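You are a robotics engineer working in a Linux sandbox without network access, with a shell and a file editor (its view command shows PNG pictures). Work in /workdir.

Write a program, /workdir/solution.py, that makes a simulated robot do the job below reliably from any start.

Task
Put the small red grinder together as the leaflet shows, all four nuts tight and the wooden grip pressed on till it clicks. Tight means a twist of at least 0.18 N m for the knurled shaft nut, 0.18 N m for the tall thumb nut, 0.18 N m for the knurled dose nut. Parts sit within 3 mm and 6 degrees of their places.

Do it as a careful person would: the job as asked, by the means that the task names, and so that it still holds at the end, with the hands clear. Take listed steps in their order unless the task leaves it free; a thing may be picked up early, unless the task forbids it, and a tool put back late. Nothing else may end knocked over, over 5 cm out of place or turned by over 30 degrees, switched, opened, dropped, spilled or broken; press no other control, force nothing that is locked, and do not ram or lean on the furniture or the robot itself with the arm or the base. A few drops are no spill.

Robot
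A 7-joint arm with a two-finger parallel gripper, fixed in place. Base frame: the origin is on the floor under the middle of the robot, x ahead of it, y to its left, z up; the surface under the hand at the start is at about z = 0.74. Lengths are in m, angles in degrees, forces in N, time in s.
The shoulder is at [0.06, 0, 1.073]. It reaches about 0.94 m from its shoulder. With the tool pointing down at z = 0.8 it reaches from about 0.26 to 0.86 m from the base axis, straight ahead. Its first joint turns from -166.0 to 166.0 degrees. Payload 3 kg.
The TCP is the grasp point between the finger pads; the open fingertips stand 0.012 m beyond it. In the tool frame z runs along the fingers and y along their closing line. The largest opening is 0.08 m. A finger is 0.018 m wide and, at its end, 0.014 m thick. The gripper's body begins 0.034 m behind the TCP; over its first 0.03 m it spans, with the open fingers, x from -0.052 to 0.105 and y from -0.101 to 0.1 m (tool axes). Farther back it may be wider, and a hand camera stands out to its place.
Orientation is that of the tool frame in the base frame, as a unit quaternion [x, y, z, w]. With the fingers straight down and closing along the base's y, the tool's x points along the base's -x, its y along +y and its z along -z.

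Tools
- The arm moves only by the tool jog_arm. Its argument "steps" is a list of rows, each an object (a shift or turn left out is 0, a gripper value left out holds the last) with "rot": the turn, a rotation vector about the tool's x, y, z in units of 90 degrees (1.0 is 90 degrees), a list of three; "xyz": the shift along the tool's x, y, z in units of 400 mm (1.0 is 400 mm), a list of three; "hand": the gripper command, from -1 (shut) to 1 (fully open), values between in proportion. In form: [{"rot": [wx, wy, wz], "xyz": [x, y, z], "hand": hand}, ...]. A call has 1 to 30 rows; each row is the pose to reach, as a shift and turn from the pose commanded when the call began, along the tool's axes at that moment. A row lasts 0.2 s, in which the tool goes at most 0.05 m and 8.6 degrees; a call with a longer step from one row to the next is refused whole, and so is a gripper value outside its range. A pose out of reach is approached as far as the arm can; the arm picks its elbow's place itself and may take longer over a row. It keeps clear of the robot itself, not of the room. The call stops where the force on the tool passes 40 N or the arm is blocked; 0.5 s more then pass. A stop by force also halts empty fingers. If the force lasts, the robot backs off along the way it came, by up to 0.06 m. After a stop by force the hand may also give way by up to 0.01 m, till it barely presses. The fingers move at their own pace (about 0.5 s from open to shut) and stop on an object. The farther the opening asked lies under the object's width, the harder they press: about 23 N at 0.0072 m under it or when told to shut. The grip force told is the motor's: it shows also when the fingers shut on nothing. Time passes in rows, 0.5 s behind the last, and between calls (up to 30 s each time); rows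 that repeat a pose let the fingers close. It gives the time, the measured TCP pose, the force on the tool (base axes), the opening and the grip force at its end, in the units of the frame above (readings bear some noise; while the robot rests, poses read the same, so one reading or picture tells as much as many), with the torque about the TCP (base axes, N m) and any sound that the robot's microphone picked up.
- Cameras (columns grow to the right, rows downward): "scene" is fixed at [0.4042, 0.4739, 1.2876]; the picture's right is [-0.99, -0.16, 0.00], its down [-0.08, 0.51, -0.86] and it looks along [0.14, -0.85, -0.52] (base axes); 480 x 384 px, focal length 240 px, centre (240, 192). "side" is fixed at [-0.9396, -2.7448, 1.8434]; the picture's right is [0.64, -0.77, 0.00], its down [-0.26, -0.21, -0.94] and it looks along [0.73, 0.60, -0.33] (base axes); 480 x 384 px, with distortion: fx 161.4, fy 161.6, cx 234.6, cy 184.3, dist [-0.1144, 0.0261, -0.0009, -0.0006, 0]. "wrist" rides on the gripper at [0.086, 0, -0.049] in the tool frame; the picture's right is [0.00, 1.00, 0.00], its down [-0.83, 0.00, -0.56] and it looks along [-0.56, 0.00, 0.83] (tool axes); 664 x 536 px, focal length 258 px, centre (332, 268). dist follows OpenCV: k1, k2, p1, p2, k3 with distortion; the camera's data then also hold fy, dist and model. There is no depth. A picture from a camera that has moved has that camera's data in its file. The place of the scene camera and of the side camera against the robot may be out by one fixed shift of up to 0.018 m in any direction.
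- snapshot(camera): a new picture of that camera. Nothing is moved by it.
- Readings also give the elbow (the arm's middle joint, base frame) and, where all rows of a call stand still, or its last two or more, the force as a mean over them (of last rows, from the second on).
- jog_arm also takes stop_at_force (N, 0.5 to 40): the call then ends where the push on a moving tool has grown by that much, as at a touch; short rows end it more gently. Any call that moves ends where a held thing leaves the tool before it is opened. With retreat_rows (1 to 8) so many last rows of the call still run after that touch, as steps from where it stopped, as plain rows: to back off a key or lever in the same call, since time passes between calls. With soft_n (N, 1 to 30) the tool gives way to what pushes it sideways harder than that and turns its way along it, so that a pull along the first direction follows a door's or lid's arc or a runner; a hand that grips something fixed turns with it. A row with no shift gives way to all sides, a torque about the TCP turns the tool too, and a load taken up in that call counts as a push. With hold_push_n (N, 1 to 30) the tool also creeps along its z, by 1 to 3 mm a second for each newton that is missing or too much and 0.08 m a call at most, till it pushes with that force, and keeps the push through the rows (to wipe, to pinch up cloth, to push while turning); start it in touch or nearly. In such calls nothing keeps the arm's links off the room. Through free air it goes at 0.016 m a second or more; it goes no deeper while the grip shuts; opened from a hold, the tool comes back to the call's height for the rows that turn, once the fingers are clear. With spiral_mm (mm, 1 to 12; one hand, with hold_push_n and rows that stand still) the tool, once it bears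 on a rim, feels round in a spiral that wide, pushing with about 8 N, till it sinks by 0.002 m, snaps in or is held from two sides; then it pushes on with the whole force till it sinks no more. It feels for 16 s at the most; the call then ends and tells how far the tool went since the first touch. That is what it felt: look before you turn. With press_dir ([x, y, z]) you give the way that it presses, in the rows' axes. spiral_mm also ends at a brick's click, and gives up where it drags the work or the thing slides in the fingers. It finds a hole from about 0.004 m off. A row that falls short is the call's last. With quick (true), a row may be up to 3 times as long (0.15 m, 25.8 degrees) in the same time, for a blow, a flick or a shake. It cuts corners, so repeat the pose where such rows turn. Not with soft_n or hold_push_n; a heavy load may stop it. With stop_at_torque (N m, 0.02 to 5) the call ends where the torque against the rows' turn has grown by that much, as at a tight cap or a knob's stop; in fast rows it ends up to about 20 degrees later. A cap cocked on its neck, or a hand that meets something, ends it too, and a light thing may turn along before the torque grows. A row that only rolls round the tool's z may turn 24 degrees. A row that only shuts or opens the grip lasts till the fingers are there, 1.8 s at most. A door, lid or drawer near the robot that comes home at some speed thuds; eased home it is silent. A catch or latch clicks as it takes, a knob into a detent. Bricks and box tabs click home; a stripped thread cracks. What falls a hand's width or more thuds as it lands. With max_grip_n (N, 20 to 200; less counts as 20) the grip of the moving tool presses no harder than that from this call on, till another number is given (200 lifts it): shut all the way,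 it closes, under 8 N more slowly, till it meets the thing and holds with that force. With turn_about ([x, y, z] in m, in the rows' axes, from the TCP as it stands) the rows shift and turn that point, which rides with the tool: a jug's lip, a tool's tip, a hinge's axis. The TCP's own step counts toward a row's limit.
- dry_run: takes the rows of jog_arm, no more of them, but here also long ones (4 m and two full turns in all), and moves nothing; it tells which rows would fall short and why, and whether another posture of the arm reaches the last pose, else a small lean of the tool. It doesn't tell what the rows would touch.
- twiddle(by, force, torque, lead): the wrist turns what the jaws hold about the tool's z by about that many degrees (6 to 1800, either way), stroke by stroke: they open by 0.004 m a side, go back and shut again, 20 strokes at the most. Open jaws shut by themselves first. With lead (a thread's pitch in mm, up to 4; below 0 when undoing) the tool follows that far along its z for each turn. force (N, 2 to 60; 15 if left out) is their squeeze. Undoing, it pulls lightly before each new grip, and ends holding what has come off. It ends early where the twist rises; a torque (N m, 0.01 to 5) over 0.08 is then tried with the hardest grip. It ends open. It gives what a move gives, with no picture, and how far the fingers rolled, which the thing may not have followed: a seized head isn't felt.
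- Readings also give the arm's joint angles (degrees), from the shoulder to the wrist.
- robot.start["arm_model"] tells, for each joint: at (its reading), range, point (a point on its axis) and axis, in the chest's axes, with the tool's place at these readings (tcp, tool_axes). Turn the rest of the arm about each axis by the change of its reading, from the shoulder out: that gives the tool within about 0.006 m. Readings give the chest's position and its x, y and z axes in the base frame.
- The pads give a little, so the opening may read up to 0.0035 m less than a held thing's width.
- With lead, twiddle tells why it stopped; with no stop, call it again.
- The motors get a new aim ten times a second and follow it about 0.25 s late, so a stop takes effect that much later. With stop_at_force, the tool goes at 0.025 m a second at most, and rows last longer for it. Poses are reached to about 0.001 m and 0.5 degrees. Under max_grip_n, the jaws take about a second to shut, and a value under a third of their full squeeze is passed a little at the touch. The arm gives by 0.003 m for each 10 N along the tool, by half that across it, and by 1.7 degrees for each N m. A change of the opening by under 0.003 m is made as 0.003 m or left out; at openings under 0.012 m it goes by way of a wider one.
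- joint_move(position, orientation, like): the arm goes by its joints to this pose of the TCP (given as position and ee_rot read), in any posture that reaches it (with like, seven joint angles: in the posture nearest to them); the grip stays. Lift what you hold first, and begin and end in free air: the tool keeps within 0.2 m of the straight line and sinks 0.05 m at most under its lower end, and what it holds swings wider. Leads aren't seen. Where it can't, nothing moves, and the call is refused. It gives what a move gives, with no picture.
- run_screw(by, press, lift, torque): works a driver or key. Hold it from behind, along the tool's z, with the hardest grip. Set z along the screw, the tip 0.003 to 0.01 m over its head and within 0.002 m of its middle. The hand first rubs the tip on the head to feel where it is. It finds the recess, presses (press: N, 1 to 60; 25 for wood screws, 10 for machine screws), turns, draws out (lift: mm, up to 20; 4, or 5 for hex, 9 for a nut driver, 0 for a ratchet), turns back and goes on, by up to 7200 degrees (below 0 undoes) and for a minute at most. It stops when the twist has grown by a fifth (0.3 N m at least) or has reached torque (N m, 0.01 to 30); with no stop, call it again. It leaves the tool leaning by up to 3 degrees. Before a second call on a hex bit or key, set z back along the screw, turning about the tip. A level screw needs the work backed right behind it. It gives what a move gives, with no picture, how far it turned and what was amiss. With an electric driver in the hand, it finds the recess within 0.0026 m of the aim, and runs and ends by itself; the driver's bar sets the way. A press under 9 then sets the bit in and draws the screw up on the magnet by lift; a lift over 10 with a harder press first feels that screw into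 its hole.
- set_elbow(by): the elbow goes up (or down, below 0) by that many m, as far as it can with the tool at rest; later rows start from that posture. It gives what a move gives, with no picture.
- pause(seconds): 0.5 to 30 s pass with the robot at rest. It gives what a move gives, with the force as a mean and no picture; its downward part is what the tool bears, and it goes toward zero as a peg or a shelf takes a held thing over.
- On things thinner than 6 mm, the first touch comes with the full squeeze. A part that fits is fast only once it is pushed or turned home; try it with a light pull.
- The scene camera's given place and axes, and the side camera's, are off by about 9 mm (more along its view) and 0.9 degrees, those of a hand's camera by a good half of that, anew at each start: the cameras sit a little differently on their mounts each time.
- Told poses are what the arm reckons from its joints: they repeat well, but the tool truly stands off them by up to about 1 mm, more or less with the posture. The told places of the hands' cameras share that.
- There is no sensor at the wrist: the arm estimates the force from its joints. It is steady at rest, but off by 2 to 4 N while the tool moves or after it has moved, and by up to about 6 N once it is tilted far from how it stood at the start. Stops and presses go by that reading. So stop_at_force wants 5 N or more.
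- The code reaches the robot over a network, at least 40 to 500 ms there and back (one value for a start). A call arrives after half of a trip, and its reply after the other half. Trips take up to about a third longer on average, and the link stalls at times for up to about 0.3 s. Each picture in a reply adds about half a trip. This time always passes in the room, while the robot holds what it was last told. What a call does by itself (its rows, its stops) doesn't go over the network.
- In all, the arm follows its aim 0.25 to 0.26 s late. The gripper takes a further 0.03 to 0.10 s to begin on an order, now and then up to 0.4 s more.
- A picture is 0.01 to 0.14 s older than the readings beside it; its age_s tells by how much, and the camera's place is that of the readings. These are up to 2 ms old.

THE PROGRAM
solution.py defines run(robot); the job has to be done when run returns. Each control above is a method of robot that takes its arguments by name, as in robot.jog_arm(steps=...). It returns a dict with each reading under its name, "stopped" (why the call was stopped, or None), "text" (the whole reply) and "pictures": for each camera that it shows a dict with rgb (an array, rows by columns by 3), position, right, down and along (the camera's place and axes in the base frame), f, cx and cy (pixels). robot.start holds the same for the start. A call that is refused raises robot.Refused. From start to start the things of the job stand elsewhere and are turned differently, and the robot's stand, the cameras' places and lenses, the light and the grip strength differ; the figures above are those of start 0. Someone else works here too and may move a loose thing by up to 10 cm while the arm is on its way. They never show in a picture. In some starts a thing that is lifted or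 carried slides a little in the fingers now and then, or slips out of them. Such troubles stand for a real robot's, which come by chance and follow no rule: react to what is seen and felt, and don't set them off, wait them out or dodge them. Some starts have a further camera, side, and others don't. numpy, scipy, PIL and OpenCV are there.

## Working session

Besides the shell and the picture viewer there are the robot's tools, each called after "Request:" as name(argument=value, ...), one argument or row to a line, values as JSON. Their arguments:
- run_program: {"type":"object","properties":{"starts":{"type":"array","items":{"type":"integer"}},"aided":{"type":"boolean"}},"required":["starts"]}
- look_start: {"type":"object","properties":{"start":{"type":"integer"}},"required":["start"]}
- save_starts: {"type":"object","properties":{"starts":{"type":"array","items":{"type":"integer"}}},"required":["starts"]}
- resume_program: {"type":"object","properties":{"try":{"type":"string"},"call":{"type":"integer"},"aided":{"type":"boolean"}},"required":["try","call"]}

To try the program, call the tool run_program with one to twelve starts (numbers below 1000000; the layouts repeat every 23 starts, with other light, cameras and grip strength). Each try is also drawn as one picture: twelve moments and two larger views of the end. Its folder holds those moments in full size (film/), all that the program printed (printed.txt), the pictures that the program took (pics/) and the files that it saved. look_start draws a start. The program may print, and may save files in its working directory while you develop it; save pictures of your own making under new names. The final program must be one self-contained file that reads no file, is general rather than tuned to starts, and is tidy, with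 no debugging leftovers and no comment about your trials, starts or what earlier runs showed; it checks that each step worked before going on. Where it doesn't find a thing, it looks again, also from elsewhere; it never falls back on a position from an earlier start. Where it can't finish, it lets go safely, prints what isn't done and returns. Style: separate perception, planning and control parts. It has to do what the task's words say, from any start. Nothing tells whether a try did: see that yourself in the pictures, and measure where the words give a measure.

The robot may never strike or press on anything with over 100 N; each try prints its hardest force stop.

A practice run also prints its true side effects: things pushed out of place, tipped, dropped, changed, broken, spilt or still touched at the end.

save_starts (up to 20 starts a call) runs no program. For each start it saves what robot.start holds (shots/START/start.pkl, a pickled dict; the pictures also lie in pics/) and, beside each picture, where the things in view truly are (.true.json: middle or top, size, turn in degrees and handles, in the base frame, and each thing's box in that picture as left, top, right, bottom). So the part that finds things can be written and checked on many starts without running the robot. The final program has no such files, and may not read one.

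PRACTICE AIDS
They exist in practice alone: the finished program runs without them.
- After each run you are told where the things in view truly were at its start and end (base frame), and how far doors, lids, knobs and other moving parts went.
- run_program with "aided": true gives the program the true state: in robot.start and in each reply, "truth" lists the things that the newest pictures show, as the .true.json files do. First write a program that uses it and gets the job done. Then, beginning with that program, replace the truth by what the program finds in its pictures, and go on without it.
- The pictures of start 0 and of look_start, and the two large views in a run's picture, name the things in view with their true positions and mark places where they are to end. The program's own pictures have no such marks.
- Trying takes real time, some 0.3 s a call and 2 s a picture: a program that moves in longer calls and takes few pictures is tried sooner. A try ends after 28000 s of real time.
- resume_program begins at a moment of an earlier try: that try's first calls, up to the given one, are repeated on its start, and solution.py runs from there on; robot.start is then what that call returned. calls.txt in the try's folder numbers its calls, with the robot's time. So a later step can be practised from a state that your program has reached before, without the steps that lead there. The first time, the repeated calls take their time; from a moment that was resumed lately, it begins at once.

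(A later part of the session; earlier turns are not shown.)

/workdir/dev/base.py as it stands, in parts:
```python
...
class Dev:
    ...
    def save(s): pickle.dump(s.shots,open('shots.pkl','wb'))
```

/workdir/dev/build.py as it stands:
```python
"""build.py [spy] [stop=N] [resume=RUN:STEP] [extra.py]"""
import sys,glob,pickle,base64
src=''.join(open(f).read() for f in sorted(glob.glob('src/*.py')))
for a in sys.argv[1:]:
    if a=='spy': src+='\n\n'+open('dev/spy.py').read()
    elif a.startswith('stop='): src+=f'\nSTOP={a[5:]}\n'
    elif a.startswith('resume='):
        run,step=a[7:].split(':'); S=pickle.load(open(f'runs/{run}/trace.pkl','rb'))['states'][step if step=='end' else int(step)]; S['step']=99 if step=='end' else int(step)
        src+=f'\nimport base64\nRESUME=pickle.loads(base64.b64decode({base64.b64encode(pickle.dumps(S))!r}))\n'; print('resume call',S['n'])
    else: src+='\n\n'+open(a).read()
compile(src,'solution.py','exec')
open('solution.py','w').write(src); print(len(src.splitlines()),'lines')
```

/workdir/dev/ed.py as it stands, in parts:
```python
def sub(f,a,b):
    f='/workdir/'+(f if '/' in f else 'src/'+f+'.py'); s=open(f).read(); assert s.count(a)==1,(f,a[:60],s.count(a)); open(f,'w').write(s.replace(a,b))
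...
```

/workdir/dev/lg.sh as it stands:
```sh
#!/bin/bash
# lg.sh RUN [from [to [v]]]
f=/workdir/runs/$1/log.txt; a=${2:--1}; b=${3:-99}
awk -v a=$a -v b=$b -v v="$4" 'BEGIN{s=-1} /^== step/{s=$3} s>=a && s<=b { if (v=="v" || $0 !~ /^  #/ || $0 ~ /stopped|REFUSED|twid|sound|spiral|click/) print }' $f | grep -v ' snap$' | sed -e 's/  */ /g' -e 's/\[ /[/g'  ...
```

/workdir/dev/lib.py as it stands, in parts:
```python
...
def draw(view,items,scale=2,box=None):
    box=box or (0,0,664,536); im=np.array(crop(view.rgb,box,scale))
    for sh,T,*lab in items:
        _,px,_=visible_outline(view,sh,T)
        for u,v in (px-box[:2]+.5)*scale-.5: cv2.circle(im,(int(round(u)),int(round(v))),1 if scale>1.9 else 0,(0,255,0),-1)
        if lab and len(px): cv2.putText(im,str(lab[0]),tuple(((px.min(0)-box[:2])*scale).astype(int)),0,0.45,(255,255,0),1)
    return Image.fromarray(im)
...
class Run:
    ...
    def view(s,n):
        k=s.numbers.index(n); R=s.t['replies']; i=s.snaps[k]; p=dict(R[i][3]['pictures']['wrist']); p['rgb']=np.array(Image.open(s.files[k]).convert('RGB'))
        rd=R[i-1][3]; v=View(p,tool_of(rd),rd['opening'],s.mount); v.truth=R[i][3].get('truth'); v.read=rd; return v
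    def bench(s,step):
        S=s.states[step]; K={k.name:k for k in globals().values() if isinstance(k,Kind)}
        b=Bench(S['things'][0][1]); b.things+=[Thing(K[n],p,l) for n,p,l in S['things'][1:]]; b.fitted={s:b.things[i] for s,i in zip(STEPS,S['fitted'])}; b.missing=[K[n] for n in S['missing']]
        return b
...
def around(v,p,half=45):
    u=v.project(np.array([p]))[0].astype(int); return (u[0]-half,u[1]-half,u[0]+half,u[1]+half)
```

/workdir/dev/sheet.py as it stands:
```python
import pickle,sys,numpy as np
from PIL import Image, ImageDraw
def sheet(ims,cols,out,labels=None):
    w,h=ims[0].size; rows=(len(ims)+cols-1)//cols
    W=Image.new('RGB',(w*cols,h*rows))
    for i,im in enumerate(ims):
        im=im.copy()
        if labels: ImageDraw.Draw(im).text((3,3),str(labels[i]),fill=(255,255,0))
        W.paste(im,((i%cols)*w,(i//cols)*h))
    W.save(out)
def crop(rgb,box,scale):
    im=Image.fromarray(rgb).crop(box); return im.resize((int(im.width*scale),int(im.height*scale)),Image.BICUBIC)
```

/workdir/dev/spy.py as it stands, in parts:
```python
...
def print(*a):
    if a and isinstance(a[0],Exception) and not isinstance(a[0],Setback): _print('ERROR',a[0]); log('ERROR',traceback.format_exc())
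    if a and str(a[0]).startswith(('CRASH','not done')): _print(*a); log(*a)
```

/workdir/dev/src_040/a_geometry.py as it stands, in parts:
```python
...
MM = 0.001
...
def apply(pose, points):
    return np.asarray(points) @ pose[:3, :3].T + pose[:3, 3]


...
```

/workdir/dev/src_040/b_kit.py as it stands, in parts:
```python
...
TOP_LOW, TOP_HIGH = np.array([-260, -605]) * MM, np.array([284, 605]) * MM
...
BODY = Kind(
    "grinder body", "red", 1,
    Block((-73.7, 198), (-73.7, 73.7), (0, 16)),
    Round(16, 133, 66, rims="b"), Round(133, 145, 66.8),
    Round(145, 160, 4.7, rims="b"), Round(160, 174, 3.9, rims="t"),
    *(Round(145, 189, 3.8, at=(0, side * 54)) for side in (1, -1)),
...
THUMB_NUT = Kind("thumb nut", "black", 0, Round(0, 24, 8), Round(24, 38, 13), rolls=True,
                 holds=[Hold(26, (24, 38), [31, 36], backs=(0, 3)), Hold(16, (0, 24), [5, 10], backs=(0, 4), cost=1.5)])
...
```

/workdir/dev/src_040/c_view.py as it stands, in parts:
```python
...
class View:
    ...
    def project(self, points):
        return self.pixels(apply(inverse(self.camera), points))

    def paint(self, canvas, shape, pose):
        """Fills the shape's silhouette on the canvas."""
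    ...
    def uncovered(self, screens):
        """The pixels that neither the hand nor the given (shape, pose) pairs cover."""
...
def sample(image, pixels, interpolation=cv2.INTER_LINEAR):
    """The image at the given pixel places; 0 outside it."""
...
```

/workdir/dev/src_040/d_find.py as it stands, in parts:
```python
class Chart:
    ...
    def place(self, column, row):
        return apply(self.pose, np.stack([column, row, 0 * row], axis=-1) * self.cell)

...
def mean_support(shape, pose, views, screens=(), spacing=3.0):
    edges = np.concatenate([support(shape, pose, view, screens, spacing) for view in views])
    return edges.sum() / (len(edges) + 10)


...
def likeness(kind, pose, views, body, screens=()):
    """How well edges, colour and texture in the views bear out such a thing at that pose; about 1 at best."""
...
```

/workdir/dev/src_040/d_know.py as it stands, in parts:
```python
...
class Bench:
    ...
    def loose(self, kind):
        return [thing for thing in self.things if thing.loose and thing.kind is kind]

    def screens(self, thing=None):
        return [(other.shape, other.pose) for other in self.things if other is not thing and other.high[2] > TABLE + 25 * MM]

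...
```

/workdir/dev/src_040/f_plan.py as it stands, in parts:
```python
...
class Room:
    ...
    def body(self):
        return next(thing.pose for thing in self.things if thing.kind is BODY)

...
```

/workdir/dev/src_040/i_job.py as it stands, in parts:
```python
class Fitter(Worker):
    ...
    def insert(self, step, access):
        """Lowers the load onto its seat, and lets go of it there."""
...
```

```bash
cd /workdir && cp dev/clean_040.py solution.py; W=230 dev/lg.sh 041_start193 -1 -1 | head -50; echo ....; W=230 dev/lg.sh 041_start193 7 7 | head -24; grep -n "40 N\|passed 40" -B2 runs/041_start193/log.txt | sed -e 's/  */ /g' | cut -c1-260
```

```text
 calib s0.68 n6 body [474.8 270. 740.] -179.46596943019472 mount [-0.9 5.1 -6.7] [0.2 0.4 -0.8]
 search 0.5 25s found ['grounds tray[175 163 7]', 'large lid[-3 190 15]', 'hopper[9 -129 49]', 'doser glass[-52 411 39]', 'small lid[143 470 15]', 'burr housing[39 -468 25]', 'rack[210 -270 9]', 'ring stand[-30 -200 8]', 'finger g
 search 0.3 2s found ['thumb nut[264 74 13]'] missing []
 search 0.3 0s found [] missing []
 confirm thumb nut False s0.22 n2 d[0. 0. 0.] r[0. 0. 0.] TRUTH off[-0.4 -1.2 -0.2] tilt90 yaw-92
 search 0.5 0s found [] missing ['thumb nut']
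 SETBACK something is not where it was
 search 0.5 2s found [] missing ['thumb nut']
 match s0.40 (array([264.1, 73.7, 13.5]), 't91', 'TRUTH off[-0.3 -1.1 -0.5] tilt90 yaw-92')
 match s0.40 (array([264.1, 73.7, 13.5]), 't91', 'TRUTH off[-0.3 -1.1 -0.5] tilt90 yaw-92')
 match s0.33 (array([-51.9, 94.2, 28.8]), 't142', '')
 suspects thumb nut 8s ['[264 74 14]t91', '[-52 94 29]t142']
 match s0.38 (array([264.2, 73.5, 13.4]), 't91', 'TRUTH off[-0.4 -0.9 -0.4] tilt90 yaw-92')
 search 0.5 3s found ['thumb nut[264 74 13]'] missing []
 search 0.3 0s found [] missing []
 search 0.3 0s found [] missing []
....
== step 7 thumb nut (call 429) 318MB
 confirm thumb nut False s0.29 n2 d[0. 0. 0.] r[0. 0. 0.] TRUTH off[0.2 -1. 0.9] tilt90 yaw-92
 search 0.5 1s found [] missing ['thumb nut']
 SETBACK something is not where it was
 search 0.5 1s found [] missing ['thumb nut']
 match s0.41 (array([264.1, 73.5, 13.4]), 't91', 'TRUTH off[-0.3 -0.9 -0.4] tilt90 yaw-92')
 match s0.41 (array([264.1, 73.5, 13.3]), 't90', 'TRUTH off[-0.3 -0.8 -0.3] tilt90 yaw-92')
 match s0.38 (array([143.9, 18.8, 128.2]), 't140', '')
 suspects thumb nut 6s ['[264 73 13]t90', '[144 19 128]t140']
 match s0.37 (array([263.9, 73.4, 13.6]), 't91', 'TRUTH off[-0.1 -0.7 -0.6] tilt90 yaw-92')
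 search 0.5 2s found [] missing ['thumb nut']
 suspects thumb nut 7s ['[264 74 13]t91']
 match s0.34 (array([263.9, 73.3, 13.8]), 't91', 'TRUTH off[-0.1 -0.7 -0.8] tilt90 yaw-92')
 posture [7 -2 -45 144 -2 50 -176] planned [-38 -2 0 144 0 49 -178] crowding [0. 0.]
 posture [10 15 -44 128 28 50 -133] planned [-35 11 1 129 15 46 -124] crowding [0. 0.]
 search 0.5 1s found ['thumb nut[264 74 14]'] missing []
 search 0.3 0s found [] missing []
 confirm thumb nut False s0.22 n2 d[0. 0. 0.] r[0. 0. 0.] TRUTH off[-0.3 -1.1 -0.6] tilt90 yaw-92
 search 0.5 1s found [] missing ['thumb nut']
 SETBACK something is not where it was
 search 0.5 1s found [] missing ['thumb nut']
 match s0.37 (array([263.9, 73.7, 13.6]), 't92', 'TRUTH off[-0.1 -1.1 -0.6] tilt90 yaw-92')
 match s0.38 (array([263.9, 73.7, 13.5]), 't92', 'TRUTH off[-0.1 -1.1 -0.5] tilt90 yaw-92')
 match s0.37 (array([263.9, 73.7, 13.6]), 't92', 'TRUTH off[-0.1 -1.1 -0.6] tilt90 yaw-92')
176- #199 jog_[1] t428 [ 197.2 -465.7 43.1] l0 F[ 0.9 -1.3 0.8] o42.8 g0 q[ 76 63 -4 63 5 55 -49]
177- #200 jog_[10, 6.0] t431 [ 196. -465.5 13.4] l1 F[ 0.2 -0.1 0.3] o42.8 g0 q[ 76 66 -4 60 5 54 -49]
178: #201 jog_[1] h0 t432 [ 195.9 -465.6 13.9] l1 F[-0.3 0.6 0.6] o27.2 g43 q[ 76 66 -4 60 5 54 -49] stopped in row 1: the force on the tool passed its limit at 40 N (the readings are from after the stop); the commanded pose is now the measured one
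--
1008- SETBACK something is not where it was
1009-ABORT
1010:hardest ['1, the hardest at 40 N']
```

```bash
cd /workdir && grep -n "== step 7" -A14 runs/041_start193/log.txt | sed -e 's/  */ /g' | cut -c1-130; sed -n 168,184p runs/041_start193/log.txt | sed -e 's/  */ /g' | cut -c1-200; grep -n "THUMB_NUT = " -A8 src/b_kit.py; sed -n '/^# Colours against/,+22p' src/b_kit.py; grep -n "def tint" -A32 src/c_view.py
```

```text
401:== step 7 thumb nut (call 429) 318MB
402- #430 jog_[12] t1206 [237.3 -63. 166.4] l24 F[-1.2 -1.2 0. ] o39.6 g0 q[ 40 0 24 143 -8 60 -190]
403- #431 jog_[1] t1207 [237.2 -63.2 146. ] l24 F[-2.1 -2.1 -0.1] o39.6 g0 q[ 40 3 24 144 -9 57 -189]
404- #433 snap
405- #434 jog_[30] t1216 [210.1 6.9 185.5] l24 F[-0.7 -1.8 0.5] o39.6 g0 q[ 26 -10 25 150 6 62 -29]
406- #435 jog_[7] t1218 [246.8 65.5 156. ] l24 F[-1.7 -1.5 -0.6] o39.6 g0 q[ 25 -18 26 163 13 58 -1]
407- #437 snap
408- confirm thumb nut False s0.29 n2 d[0. 0. 0.] r[0. 0. 0.] TRUTH off[ 0.2 -1. 0.9] tilt90 yaw-92
409- search 0.5 1s found [] missing ['thumb nut']
410- SETBACK something is not where it was
411- #438 jog_[7] t1223 [259.3 68.8 218. ] l24 F[-1.9 -1.4 -0.4] o39.6 g0 q[ 30 -31 25 162 9 71 -15]
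412- #439 set_[0.01] t1224 [258.4 68.1 218. ] l24 F[-2. -1.8 -0.9] o39.6 g0 q[ 35 -29 20 162 6 70 -12]
413- #441 snap
414- #442 jog_[24] t1231 [173.1 -6.7 181.6] l12 F[-1.5 -1.1 0.4] o39.6 g0 q[ 51 -10 -3 153 1 49 -172]
415- #444 snap
 #191 set_[0.01] t414 [ 226.5 -437.8 141.9] l0 F[ 0.3 -1.4 -0.4] o62.8 g0 q[ 90 47 -20 80 18 57 27]
 #193 snap
 plan 0s shaft nut direct 0.0 [c0.0 lean0 w30 o43 t0 at[ 196.2 -465.8 6.9] q[ 73 66 0 61 0 53 -47]] -> [c0.0 lean0 w30 o43 t0 at[ 0. 0. 176.] q[ 33 4 0 138 0 38 -47]]
 #194 jog_[1] h43 t418 [ 226.5 -437.9 141.9] l0 F[ 0.4 -1.3 -0.3] o42.8 g0 q[ 90 47 -20 80 18 57 27]
 #195 jog_[12] t421 [ 195.8 -466.2 131.2] l0 F[-0.4 -1.3 0. ] o42.8 g0 q[ 76 54 -3 65 3 61 -48]
 #196 jog_[17, 8] t425 [ 196. -465.7 51. ] l0 F[ 0.3 -1.5 0.8] o42.8 g0 q[ 76 62 -4 63 5 55 -49]
 #198 snap
 confirm shaft nut True s1.15 n3 d[ 0.1 -0.2 0.1] r[-0. -0. -0.] TRUTH off[-0.5 -0.5 -0.3] tilt0 yaw-269
 #199 jog_[1] t428 [ 197.2 -465.7 43.1] l0 F[ 0.9 -1.3 0.8] o42.8 g0 q[ 76 63 -4 63 5 55 -49]
 #200 jog_[10, 6.0] t431 [ 196. -465.5 13.4] l1 F[ 0.2 -0.1 0.3] o42.8 g0 q[ 76 66 -4 60 5 54 -49]
 #201 jog_[1] h0 t432 [ 195.9 -465.6 13.9] l1 F[-0.3 0.6 0.6] o27.2 g43 q[ 76 66 -4 60 5 54 -49] stopped in row 1: the force on the tool passed its limit at 40 N (the readings are from after the stop)
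 #203 snap
 grip shaft nut s0.75 n330 o27.2 d[-0.6 0.2 -0.7] r[ 0. 0.2 -0. ] TRUTH off[ 0.1 0. -1. ] tilt0 yaw-263
 #204 jog_[7, 12] t435 [ 196.2 -465. 39.2] l1 F[ 0.3 -0.8 -2.8] o27.2 g43 q[ 76 63 -3 63 4 55 -49]
 #205 jog_[22] t441 [ -0.3 0.6 213. ] l0 F[ 0.9 -0.1 -1. ] o27.2 g43 q[ 53 1 -20 137 0 42 -48]
 #206 jog_[1] t442 [ -0.4 0.3 199.2] l0 F[ 0.6 -0.4 -0.6] o27.2 g43 q[ 53 2 -20 137 1 40 -48]
 #208 snap
188:THUMB_NUT = Kind("thumb nut", "black", 0, Round(0, 24, 8), Round(24, 38, 13), rolls=True,
189-                 holds=[Hold(26, (24, 38), [31, 36], backs=(0, 3)), Hold(16, (0, 24), [5, 10], backs=(0, 4), cost=1.5)])
190-STAR = Kind("doser star", "steel", 6, Round(0, 20, 11, bore=4.4),
191-            *(Block((10, 37), (-1.5, 1.5), (0, 12), yaw=30 + 60 * vane) for vane in range(6)),
192-            holds=[Hold(22, (12, 20), [21.5], floor=12)],
193-            spare_holds=[Hold(3, (0, 12), [2], places=((30, 0), (34, 0), (-30, 0), (-34, 0)), turns=12)])
194-PLATE = Kind("dose plate", "brass", 0, Round(0, 3, 29), Round(3, 14, 11, bore=4.4),
195-             holds=[Hold(22, (3, 14), [13, 17], floor=3)], spare_holds=[Hold(58, (0, 3), [5])])
196-SWEEPER = Kind("sweeper", "steel", 2, Round(0, 12, 11, bore=4.4),
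# Colours against the table's: the middle and the width of log green, log red/green and log blue/green.
TINTS = {
    "black": ((-1.5, 0.04, 0.02), (0.7, 0.15, 0.15)), "steel": ((0, 0, 0.01), (1.6, 0.11, 0.13)),
    "brass": ((-0.3, 0.24, -0.78), (1.2, 0.18, 0.32)), "blue": ((-0.6, -0.35, 0.4), (1.2, 0.3, 0.3)),
    "red": ((-0.8, 1.05, -0.03), (1.2, 0.55, 0.25)), "wood": ((-0.1, 0.25, -0.34), (0.9, 0.14, 0.17)),
    "amber": ((-0.28, 0.34, -0.46), (0.8, 0.16, 0.2)), "pale blue": ((-0.1, -0.14, 0.07), (0.7, 0.09, 0.11))}
ANY_TEXTURE, PLAIN, TOOTHED = ((0, 1), (1, 1)), ((0.5, 0.75), (1.15, 0.5)), ((0.45, 0.65), (0.4, 1.4))


def lugs(inner, outer):
    """The two brackets by which a fixture is screwed to the table."""
    return [solid for side in (1, -1) for solid in (
        Block((-11.5, 11.5), (side * inner, side * outer), (0, 2.6)),
        Round(2.6, 6, 4, at=(0, side * (outer - 10)), rims="b"))]


def knob(foot, top, radius):
    return Round(foot, top - 3, radius, rims="b"), Round(top - 3, top, (radius, radius - 1.5), rims="t")


def finger_blocks(inner, outer):
    """The room that the fingers sweep between two openings."""
    return [Block((-width, width), (side * (inner / 2 / MM + near), side * (outer / 2 / MM + far)), span)
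114:    def tint(self, name, body):
115-        """How well each pixel has the named colour (0 to 255), judged against that of the table's top."""
116-        if name not in self.tints:
117-            logs = np.log(cv2.GaussianBlur(self.rgb.astype(np.float32), (0, 0), 0.7) + 8)
118-            mix = np.float32([[0, 1, 0], [1, -1, 0], [0, -1, 1]])
119-            cells = np.mgrid[TOP_LOW[0] + 0.1:TOP_HIGH[0]:0.01, TOP_LOW[1]:TOP_HIGH[1]:0.01, 0:1].reshape(3, -1).T
120-            pixels = self.project(apply(body, cells))
121-            pixels = pixels[sample(self.uncovered([(BODY.shape, body)]), pixels, cv2.INTER_NEAREST) > 0]
122-            table = np.median((sample(logs, pixels) if len(pixels) else logs[0]) @ mix.T, axis=0)
123-            middle, width = np.float32(TINTS[name])
124-            off = cv2.transform(logs, np.c_[mix, -table - middle] / width[:, None])
125-            off = cv2.transform(off * off, np.ones((1, 3)))
126-            self.tints[name] = (255 / (1 + off * off * off)).astype(np.uint8)
127-        return self.tints[name]
128-
129-
130-def sample(image, pixels, interpolation=cv2.INTER_LINEAR):
131-    """The image at the given pixel places; 0 outside it."""
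132-    pixels = np.clip(pixels, -9999, 9999).astype(np.float32)
133-    if pixels.size == 0:
134-        return np.zeros(pixels.shape[:-1] + image.shape[2:], image.dtype)
135-    grids = [pixels] if pixels.ndim == 3 else np.array_split(pixels[None], 1 + len(pixels) // 30000, axis=1)
136-    values = np.hstack([cv2.remap(image, grid, None, interpolation) for grid in grids])
137-    return values.reshape(pixels.shape[:-1] + image.shape[2:])
138-
139-
140-def screened(points, eye, screens):
141-    """Which points the (shape, pose) pairs hide from the eye."""
142-    hidden = np.zeros(len(points), bool)
143-    for (shape, pose), some in itertools.product(screens, batches(len(points), 4000)):
144-        local = inverse(pose)
145-        hidden[some] |= shape.hides(apply(local, points[some]), apply(local, eye))
146-    return hidden
```

```bash
cd /workdir && cat > v/p.py <<'E'
import sys; sys.path.insert(0,'dev')
from lib import *
r=Run('041_start193'); b=r.bench(7); t=b.loose(THUMB_NUT)[0]; ims=[]
for n in (433,437):
    v=r.view(n); sc=b.screens(t)
    tint=v.tint('black',b.body.pose)/255; sil=v.paint(np.zeros_like(v.clear),t.shape,t.pose)
    logs=np.log(v.rgb.astype(float)+8)@np.array([[0,1,0],[1,-1,0],[0,-1,1]]).T
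    cells = np.mgrid[TOP_LOW[0] + 0.1:TOP_HIGH[0]:0.01, TOP_LOW[1]:TOP_HIGH[1]:0.01, 0:1].reshape(3, -1).T
    px=v.project(apply(b.body.pose,cells)); px=px[sample(v.uncovered([(BODY.shape,b.body.pose)]),px,cv2.INTER_NEAREST)>0]
    tab=np.median(sample(np.float32(logs),px),axis=0)
    print(n,likeness(THUMB_NUT,t.pose,[v],b.body.pose,sc),mean_support(t.shape,t.pose,[v],sc),'in',tint[sil>0].mean(),'out',tint[cv2.dilate(sil,np.ones((7,7)))>sil].mean(),np.percentile(logs[sil>0]-tab,[20,50,80],axis=0).T)
    ims+= [draw(v,[(t.shape,t.pose)],1), draw(v,[(t.shape,t.pose)],5,around(v,t.middle,53)).resize((536,536))]
W=Image.new('RGB',(1200,1072))
for i,im in enumerate(ims): W.paste(im,(i%2*664,i//2*536))
W.save('v/a.png')
E
python3 v/p.py
```

```text
433 0.20387497623079126 0.43433237138582476 in 0.1962627786157198 out 0.16979458450046686 [[-2.225 -1.58  -0.993]
 [ 0.026  0.137  0.208]
 [-0.236 -0.158 -0.026]]
437 0.34113072186583304 0.4171688329624339 in 0.30986442793124963 out 0.03913941589601805 [[-1.433 -1.041 -0.348]
 [-0.091  0.022  0.123]
 [-0.125  0.021  0.11 ]]
```

View /workdir/v/a.png

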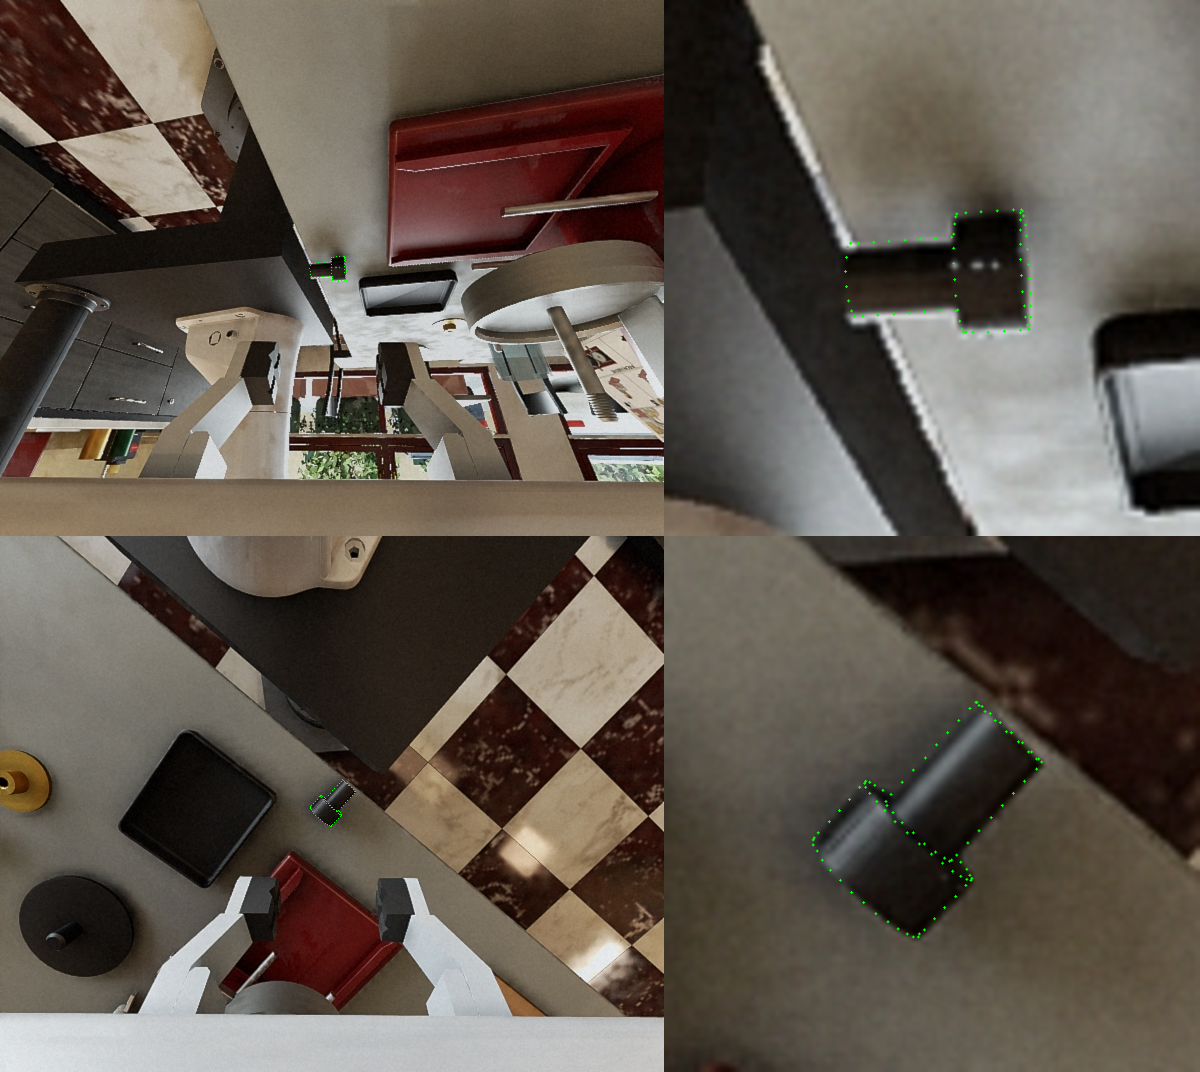

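```bash
cd /workdir && python3 - <<'E'
import sys; sys.path.insert(0,'dev')
from ed import sub
sub('d_know','''    def confirm(self, thing, views):
''','''    def bar(self, thing):
        """The likeness that a thing has to show; less if it has been missed and then found again in the very same place."""
        misses = sum(decoy.kind is thing.kind and np.linalg.norm(decoy.middle - thing.middle) < 4 * MM for decoy in self.decoys)
        return 0.3 * 0.6 ** min(misses, 2)

    def confirm(self, thing, views):
''')
sub('d_know','self.body.pose, screens) >= 0.3\n','self.body.pose, screens) >= self.bar(thing)\n')
E
grep -n "SHAFT_NUT = " -A3 src/b_kit.py; grep -n "DOSE_NUT = " -A3 src/b_kit.py; grep -n "PAD_MIDDLE =" src/*.py; grep -h -B1 "passed its limit" runs/0[234]*/log.txt | sed -e 's/  */ /g' | cut -c1-150; grep -h -B3 "grip shaft nut" runs/0[234]*/log.txt | grep ", 6.0\]" | sed -e 's/\[ */[/g' | awk '{print $6}' | tr -d ']' | sort -n | tr '\n' ' '
```

```text
180:SHAFT_NUT = Kind("shaft nut", "brass", 0, Round(0, 14, 15, bore=4.1), reversible=True,
181-                 holds=[Hold(30, (0, 14), [10, 16], floor=0)])
182-SPRING = Kind("spring", "blue", 0, Round(1.2, 20.8, 6.5, bore=4.8), Block((5, 6), (-0.5, 0.5), (0, 22), edges=""),
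183-              rolls=True, reversible=True, holds=[Hold(14, (0, 22), [12, 17, 22], backs=(0, 4, 6, 8))])
200:DOSE_NUT = Kind("dose nut", "red", 0, Round(0, 18, 14, bore=4.1), reversible=True,
201-                holds=[Hold(28, (0, 18), [12, 19], floor=0)])
202-GLASS = Kind("doser glass", "pale blue", 1, Round(0, 78, 43, bore=40, gap=28),
203-             *(Block((40, 43), (-1, 1), (0, 78), yaw=side * 28) for side in (1, -1)),
src/b_kit.py:8:PAD_MIDDLE = 3.4 * MM
 #127 jog_[10, 6.0] t284 [ 91.7 -148. 14.7] l0 F[-1.1 1. -0.6] o43.3 g0 q[ 32 30 -10 134 16 17 58]
 #128 jog_[1] h0 t285 [ 91.4 -148. 15. ] l0 F[ 0.3 1.5 -0.7] o34.9 g6 q[ 32 30 -10 134 16 17 58] stopped in row 1: the force on the tool passed its li
--
 #465 jog_[22, 6] t1443 [112.7 -0.2 151.6] l20 F[-1.9 2.1 -1.3] o20.0 g34 q[ -19 1 18 153 -49 13 -105] stopped in row 16: the force on the tool change
 #466 jog_[7, 6] t1446 [112.9 -0.1 139.4] l20 F[ 0.7 2. -0.2] o20.0 g34 q[ -19 4 17 152 -55 12 -100] stopped in row 7: the force on the tool passed it
--
 #604 twid[1800, 20, 0.3, np.float64(1.25)] t1869 [112. 0.1 166.5] l1 F[-2.9 -2.1 1.4] o42.2 g0 q[ 29 -2 31 149 2 34 94] fingers rolled: 900.0 strokes
 #605 twid[1800, 20, 0.3, np.float64(1.25)] t1900 [120.6 -2.2 166.8] l1 F[-2.5 -2.6 0.9] o59.7 g0 q[ 33 -4 28 151 2 33 -58] stopped: the force on the 
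--
 #200 jog_[10, 6.0] t431 [ 196. -465.5 13.4] l1 F[ 0.2 -0.1 0.3] o42.8 g0 q[ 76 66 -4 60 5 54 -49]
 #201 jog_[1] h0 t432 [ 195.9 -465.6 13.9] l1 F[-0.3 0.6 0.6] o27.2 g43 q[ 76 66 -4 60 5 54 -49] stopped in row 1: the force on the tool passed its li
-524.8 -524.7 -508.8 -508.5 -508.4 -508.3 -497.5 -497.3 -497.1 -496.1 -495.3 -480.1 -479.9 -466.1 -465.8 -465.5 -465.5 -465.1 -464.8 -464. -456.4 -455.9 -455.5 -435.4 -435.2 -435. -434.8 -402. -401.6 -373.4 -372.9 -372.8 -371.9 -364.5 -337.7 -337.4 -321.6 -290.9 -290.2 -289.5 -289.5 -282.4 -282.1 -282.1 -281.4 -245.4 -244.7 -241.8 -241.6 -232.4 -231.7 -230.9 -213.6 -210.9 -210.8 -180.7 -176.5 -176.3 -176.2 -176. -176. -175.8 -175.8 -148.6 -148. -147.6 -147.4 -138.8 -138.8 
```

```bash
cd /workdir; python3 dev/build.py spy resume=041_start193:7
```

```text
resume call 429
3056 lines
```

Request:
resume_program(
  try="041_start193",
  call=429,
  aided=true,
)

```text
start 193: the program ran to its end; ended at 2869 s after 647 calls; force stops 1, the hardest at 40 N; side effects: none; picture: runs/042_start193/film.png
truly, at the start (base frame, m): burr carrier middle [0.257, 0.364, 0.747], turned 60.0 degrees; burr ring middle [0.417, 0.581, 0.744], turned 33.0 degrees; coil spring middle [0.385, 0.644, 0.751], turned -159.0 degrees; coil spring middle [0.536, 0.604, 0.751], turned -165.0 degrees; burr housing middle [0.436, 0.738, 0.765], turned -88.0 degrees; amber hopper middle [0.466, 0.399, 0.789], turned -61.0 degrees; finger guard middle [0.622, 0.688, 0.778], turned -61.0 degrees; large hopper lid middle [0.478, 0.08, 0.755], turned -1.0 degrees; doser star middle [0.639, 0.228, 0.75], turned 170.0 degrees; dose plate middle [0.388, -0.041, 0.747], turned 172.0 degrees; doser sweeper middle [0.545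, 0.173, 0.746], turned -169.0 degrees; doser glass middle [0.528, -0.143, 0.779], turned 27.0 degrees; small doser lid middle [0.332, -0.2, 0.755], turned -142.0 degrees; grounds tray middle [0.3, 0.106, 0.748], turned -89.0 degrees; tall thumb nut middle [0.211, 0.197, 0.753], turned 178.0 degrees; tall thumb nut middle [0.217, 0.455, 0.753], turned 73.0 degrees
truly, at the end (base frame, m): coil spring middle [0.476, 0.216, 0.896], turned 151.0 degrees; coil spring middle [0.475, 0.324, 0.896], turned 126.0 degrees; burr housing middle [0.475, 0.27, 0.912], turned -90.0 degrees; amber hopper middle [0.475, 0.27, 0.973], turned -111.0 degrees; finger guard middle [0.475, 0.27, 0.975], turned 19.0 degrees; large hopper lid middle [0.475, 0.27, 1.031], turned 39.0 degrees; doser glass middle [0.36, 0.27, 0.879], turned -91.0 degrees; small doser lid middle [0.363, 0.27, 0.927], turned -52.0 degrees; grounds tray middle [0.338, 0.269, 0.764], turned 90.0 degrees; tall thumb nut middle [0.475, 0.216, 0.932], turned -54.0 degrees; wooden lever grip middle [0.363, 0.18, 0.849], turned -115.0 degrees
truly, parts that move: brown carton left top flap turns from 90 (shut) to 0 (open) degrees: 0 at the start, 0 to 0 on the way, 0 at the end
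not done shaft nut
```

```bash
cd /workdir && python3 dev/build.py; W=200 dev/lg.sh 042_start193 7 7 | head -44; grep -E "SETBACK|RESULT.*False|hardest" runs/042_start193/log.txt | cut -c1-160; cat runs/042_start193/printed.txt; grep -h "confirm .* True" runs/0[234]*/log.txt | sed -E 's/ *confirm (.*) True s([-0-9.]+) n([0-9]).*/\2 \1 n\3/' | sort -n | head -30 | tr '\n' ';'
```

```text
2941 lines
== step 7 thumb nut (call 430) 88MB
 confirm thumb nut False s0.28 n2 d[0. 0. 0.] r[0. 0. 0.] TRUTH off[0.2 -1. 0.9] tilt90 yaw-92
 search 0.5 1s found [] missing ['thumb nut']
 SETBACK something is not where it was
 search 0.5 1s found [] missing ['thumb nut']
 match s0.41 (array([264.2, 73.8, 13.6]), 't91', 'TRUTH off[-0.4 -1.1 -0.6] tilt90 yaw-92')
 match s0.15 (array([141.9, 23.3, 117.7]), 't54', '')
 match s0.41 (array([264.2, 73.8, 13.6]), 't91', 'TRUTH off[-0.4 -1.1 -0.6] tilt90 yaw-92')
 suspects thumb nut 5s ['[264 74 14]t91']
 match s0.34 (array([264. , 73.5, 13.7]), 't91', 'TRUTH off[-0.2 -0.8 -0.7] tilt90 yaw-92')
 posture [12 -3 -51 144 -3 49 -175] planned [-38 -2 0 144 0 49 -178] crowding [0. 0.]
 search 0.5 2s found ['thumb nut[264 74 13]'] missing []
 search 0.3 0s found [] missing []
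 confirm thumb nut True s0.21 n2 d[0.3 0.1 0.8] r[0. 0.1 -0.6] TRUTH off[-0.1 -0.9 -0.7] tilt90 yaw-92
 plan 1s thumb nut direct 9.8 [c2.6 lean15 w26 o39 t90 at[263.9 73.6 13.7] q[43 12 11 168 49 14 7]] -> [c6.7 lean75 w26 o39 t0 at[0. -54. 199.] q[43 61 -2 50 -11 143 -192]]
 confirm thumb nut True s0.50 n3 d[0. 0. -0.1] r[-0. -0. -0.3] TRUTH off[0.1 -0.6 0.3] tilt90 yaw-92
 grip thumb nut s0.74 n407 o25.0 d[-0.3 0.1 -0.3] r[-0. 0.1 0.] TRUTH off[0.4 0.3 0.1] tilt90 yaw-177
 track s0.75 TRUTH off[-0.4 0.1 -0.6] tilt1 yaw-220
 #518 [8, 6] t1386 [-4.3 -59.4 212.7] l75 F[-2.2 -1. 1.1] o25.0 g43 q[36 63 14 49 -19 145 -186] stopped in row 8 (force)
 inspect thumb nut s0.75 d[0.1 -0.3 0.4] r[-0.2 -0.1 -0.] TRUTH off[-0.3 -0.2 -0.4] tilt0 yaw-219
 #530 twid[1800, 20, 0.3, np.float64(1.25)] t1476 [0.3 -54.9 217.9] l1 F[-0.3 -2. -0.7] o39.8 g0 q[26 5 12 130 -3 45 101] fingers rolled: 1050.0 strokes: 7
 #531 twid[1800, 20, 0.3, np.float64(1.25)] t1537 [0.2 -54.8 214.3] l1 F[-1.1 -1.2 -1.1] o38.8 g0 q[25 6 14 130 -3 45 91] fingers rolled: 890.0 strokes: 6
 #532 twid[1800, 20, 0.3, np.float64(1.25)] t1572 [0.1 -54.9 214.] l1 F[-1.3 -1.2 -0.3] o37.8 g0 q[15 6 23 130 -5 45 -78] fingers rolled: 223.0 strokes: 4 stopped: the twist at the wrist rose to the t
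 inspect thumb nut s0.79 d[0.1 -0.1 -0.] r[-0. 0.1 0.] TRUTH off[-0.3 -0.3 0.] tilt0 yaw-214
 SETBACK something is not where it was
hardest ['1, the hardest at 40 N']
not done shaft nut
0.21 burr ring n1;0.21 thumb nut n2;0.23 large lid n2;0.24 shaft nut n1;0.24 shaft nut n2;0.25 large lid n2;0.25 shaft nut n2;0.26 large lid n2;0.26 shaft nut n1;0.29 grounds tray n2;0.31 large lid n2;0.31 large lid n2;0.32 large lid n2;0.32 shaft nut n1;0.32 spring n2;0.34 burr ring n3;0.34 wooden grip n1;0.34 wooden grip n2;0.35 doser glass n2;0.35 large lid n2;0.37 shaft nut n1;0.37 shaft nut n2;0.37 spring n2;0.37 thumb nut n2;0.38 burr ring n2;0.38 large lid n2;0.38 shaft nut n1;0.38 shaft nut n1;0.40 thumb nut n2;0.40 thumb nut n2;
```

```bash
cd /workdir; grep -c "home" dev/spy.py; W=260 dev/lg.sh 041_start193 2 2 | grep twid | sed 's/.*fingers/fingers/'; grep -c "passed its limit" runs/042_start193/log.txt; grep -B3 "SETBACK" runs/042_start193/log.txt | grep confirm | cut -c1-140; python3 dev/build.py && cp solution.py dev/clean_043.py && diff dev/clean_040.py solution.py
```

```text
0
fingers rolled: 1040.0 strokes: 7
fingers rolled: 900.0 strokes: 6
fingers rolled: 221.0 strokes: 4 stopped: the twist at the wrist rose to the torque asked for
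0
 confirm thumb nut False s0.28 n2 d[0. 0. 0.] r[0. 0. 0.] TRUTH off[ 0.2 -1.   0.9] tilt90 yaw-92
2941 lines
1360a1361,1365
>     def bar(self, thing):
>         """The likeness that a thing has to show; less if it has been missed and then found again in the very same place."""
>         misses = sum(decoy.kind is thing.kind and np.linalg.norm(decoy.middle - thing.middle) < 4 * MM for decoy in self.decoys)
>         return 0.3 * 0.6 ** min(misses, 2)
> 
1372c1377
<             refined = (likeness(thing.kind, pose, views, self.body.pose, screens) >= 0.3
---
>             refined = (likeness(thing.kind, pose, views, self.body.pose, screens) >= self.bar(thing)
```

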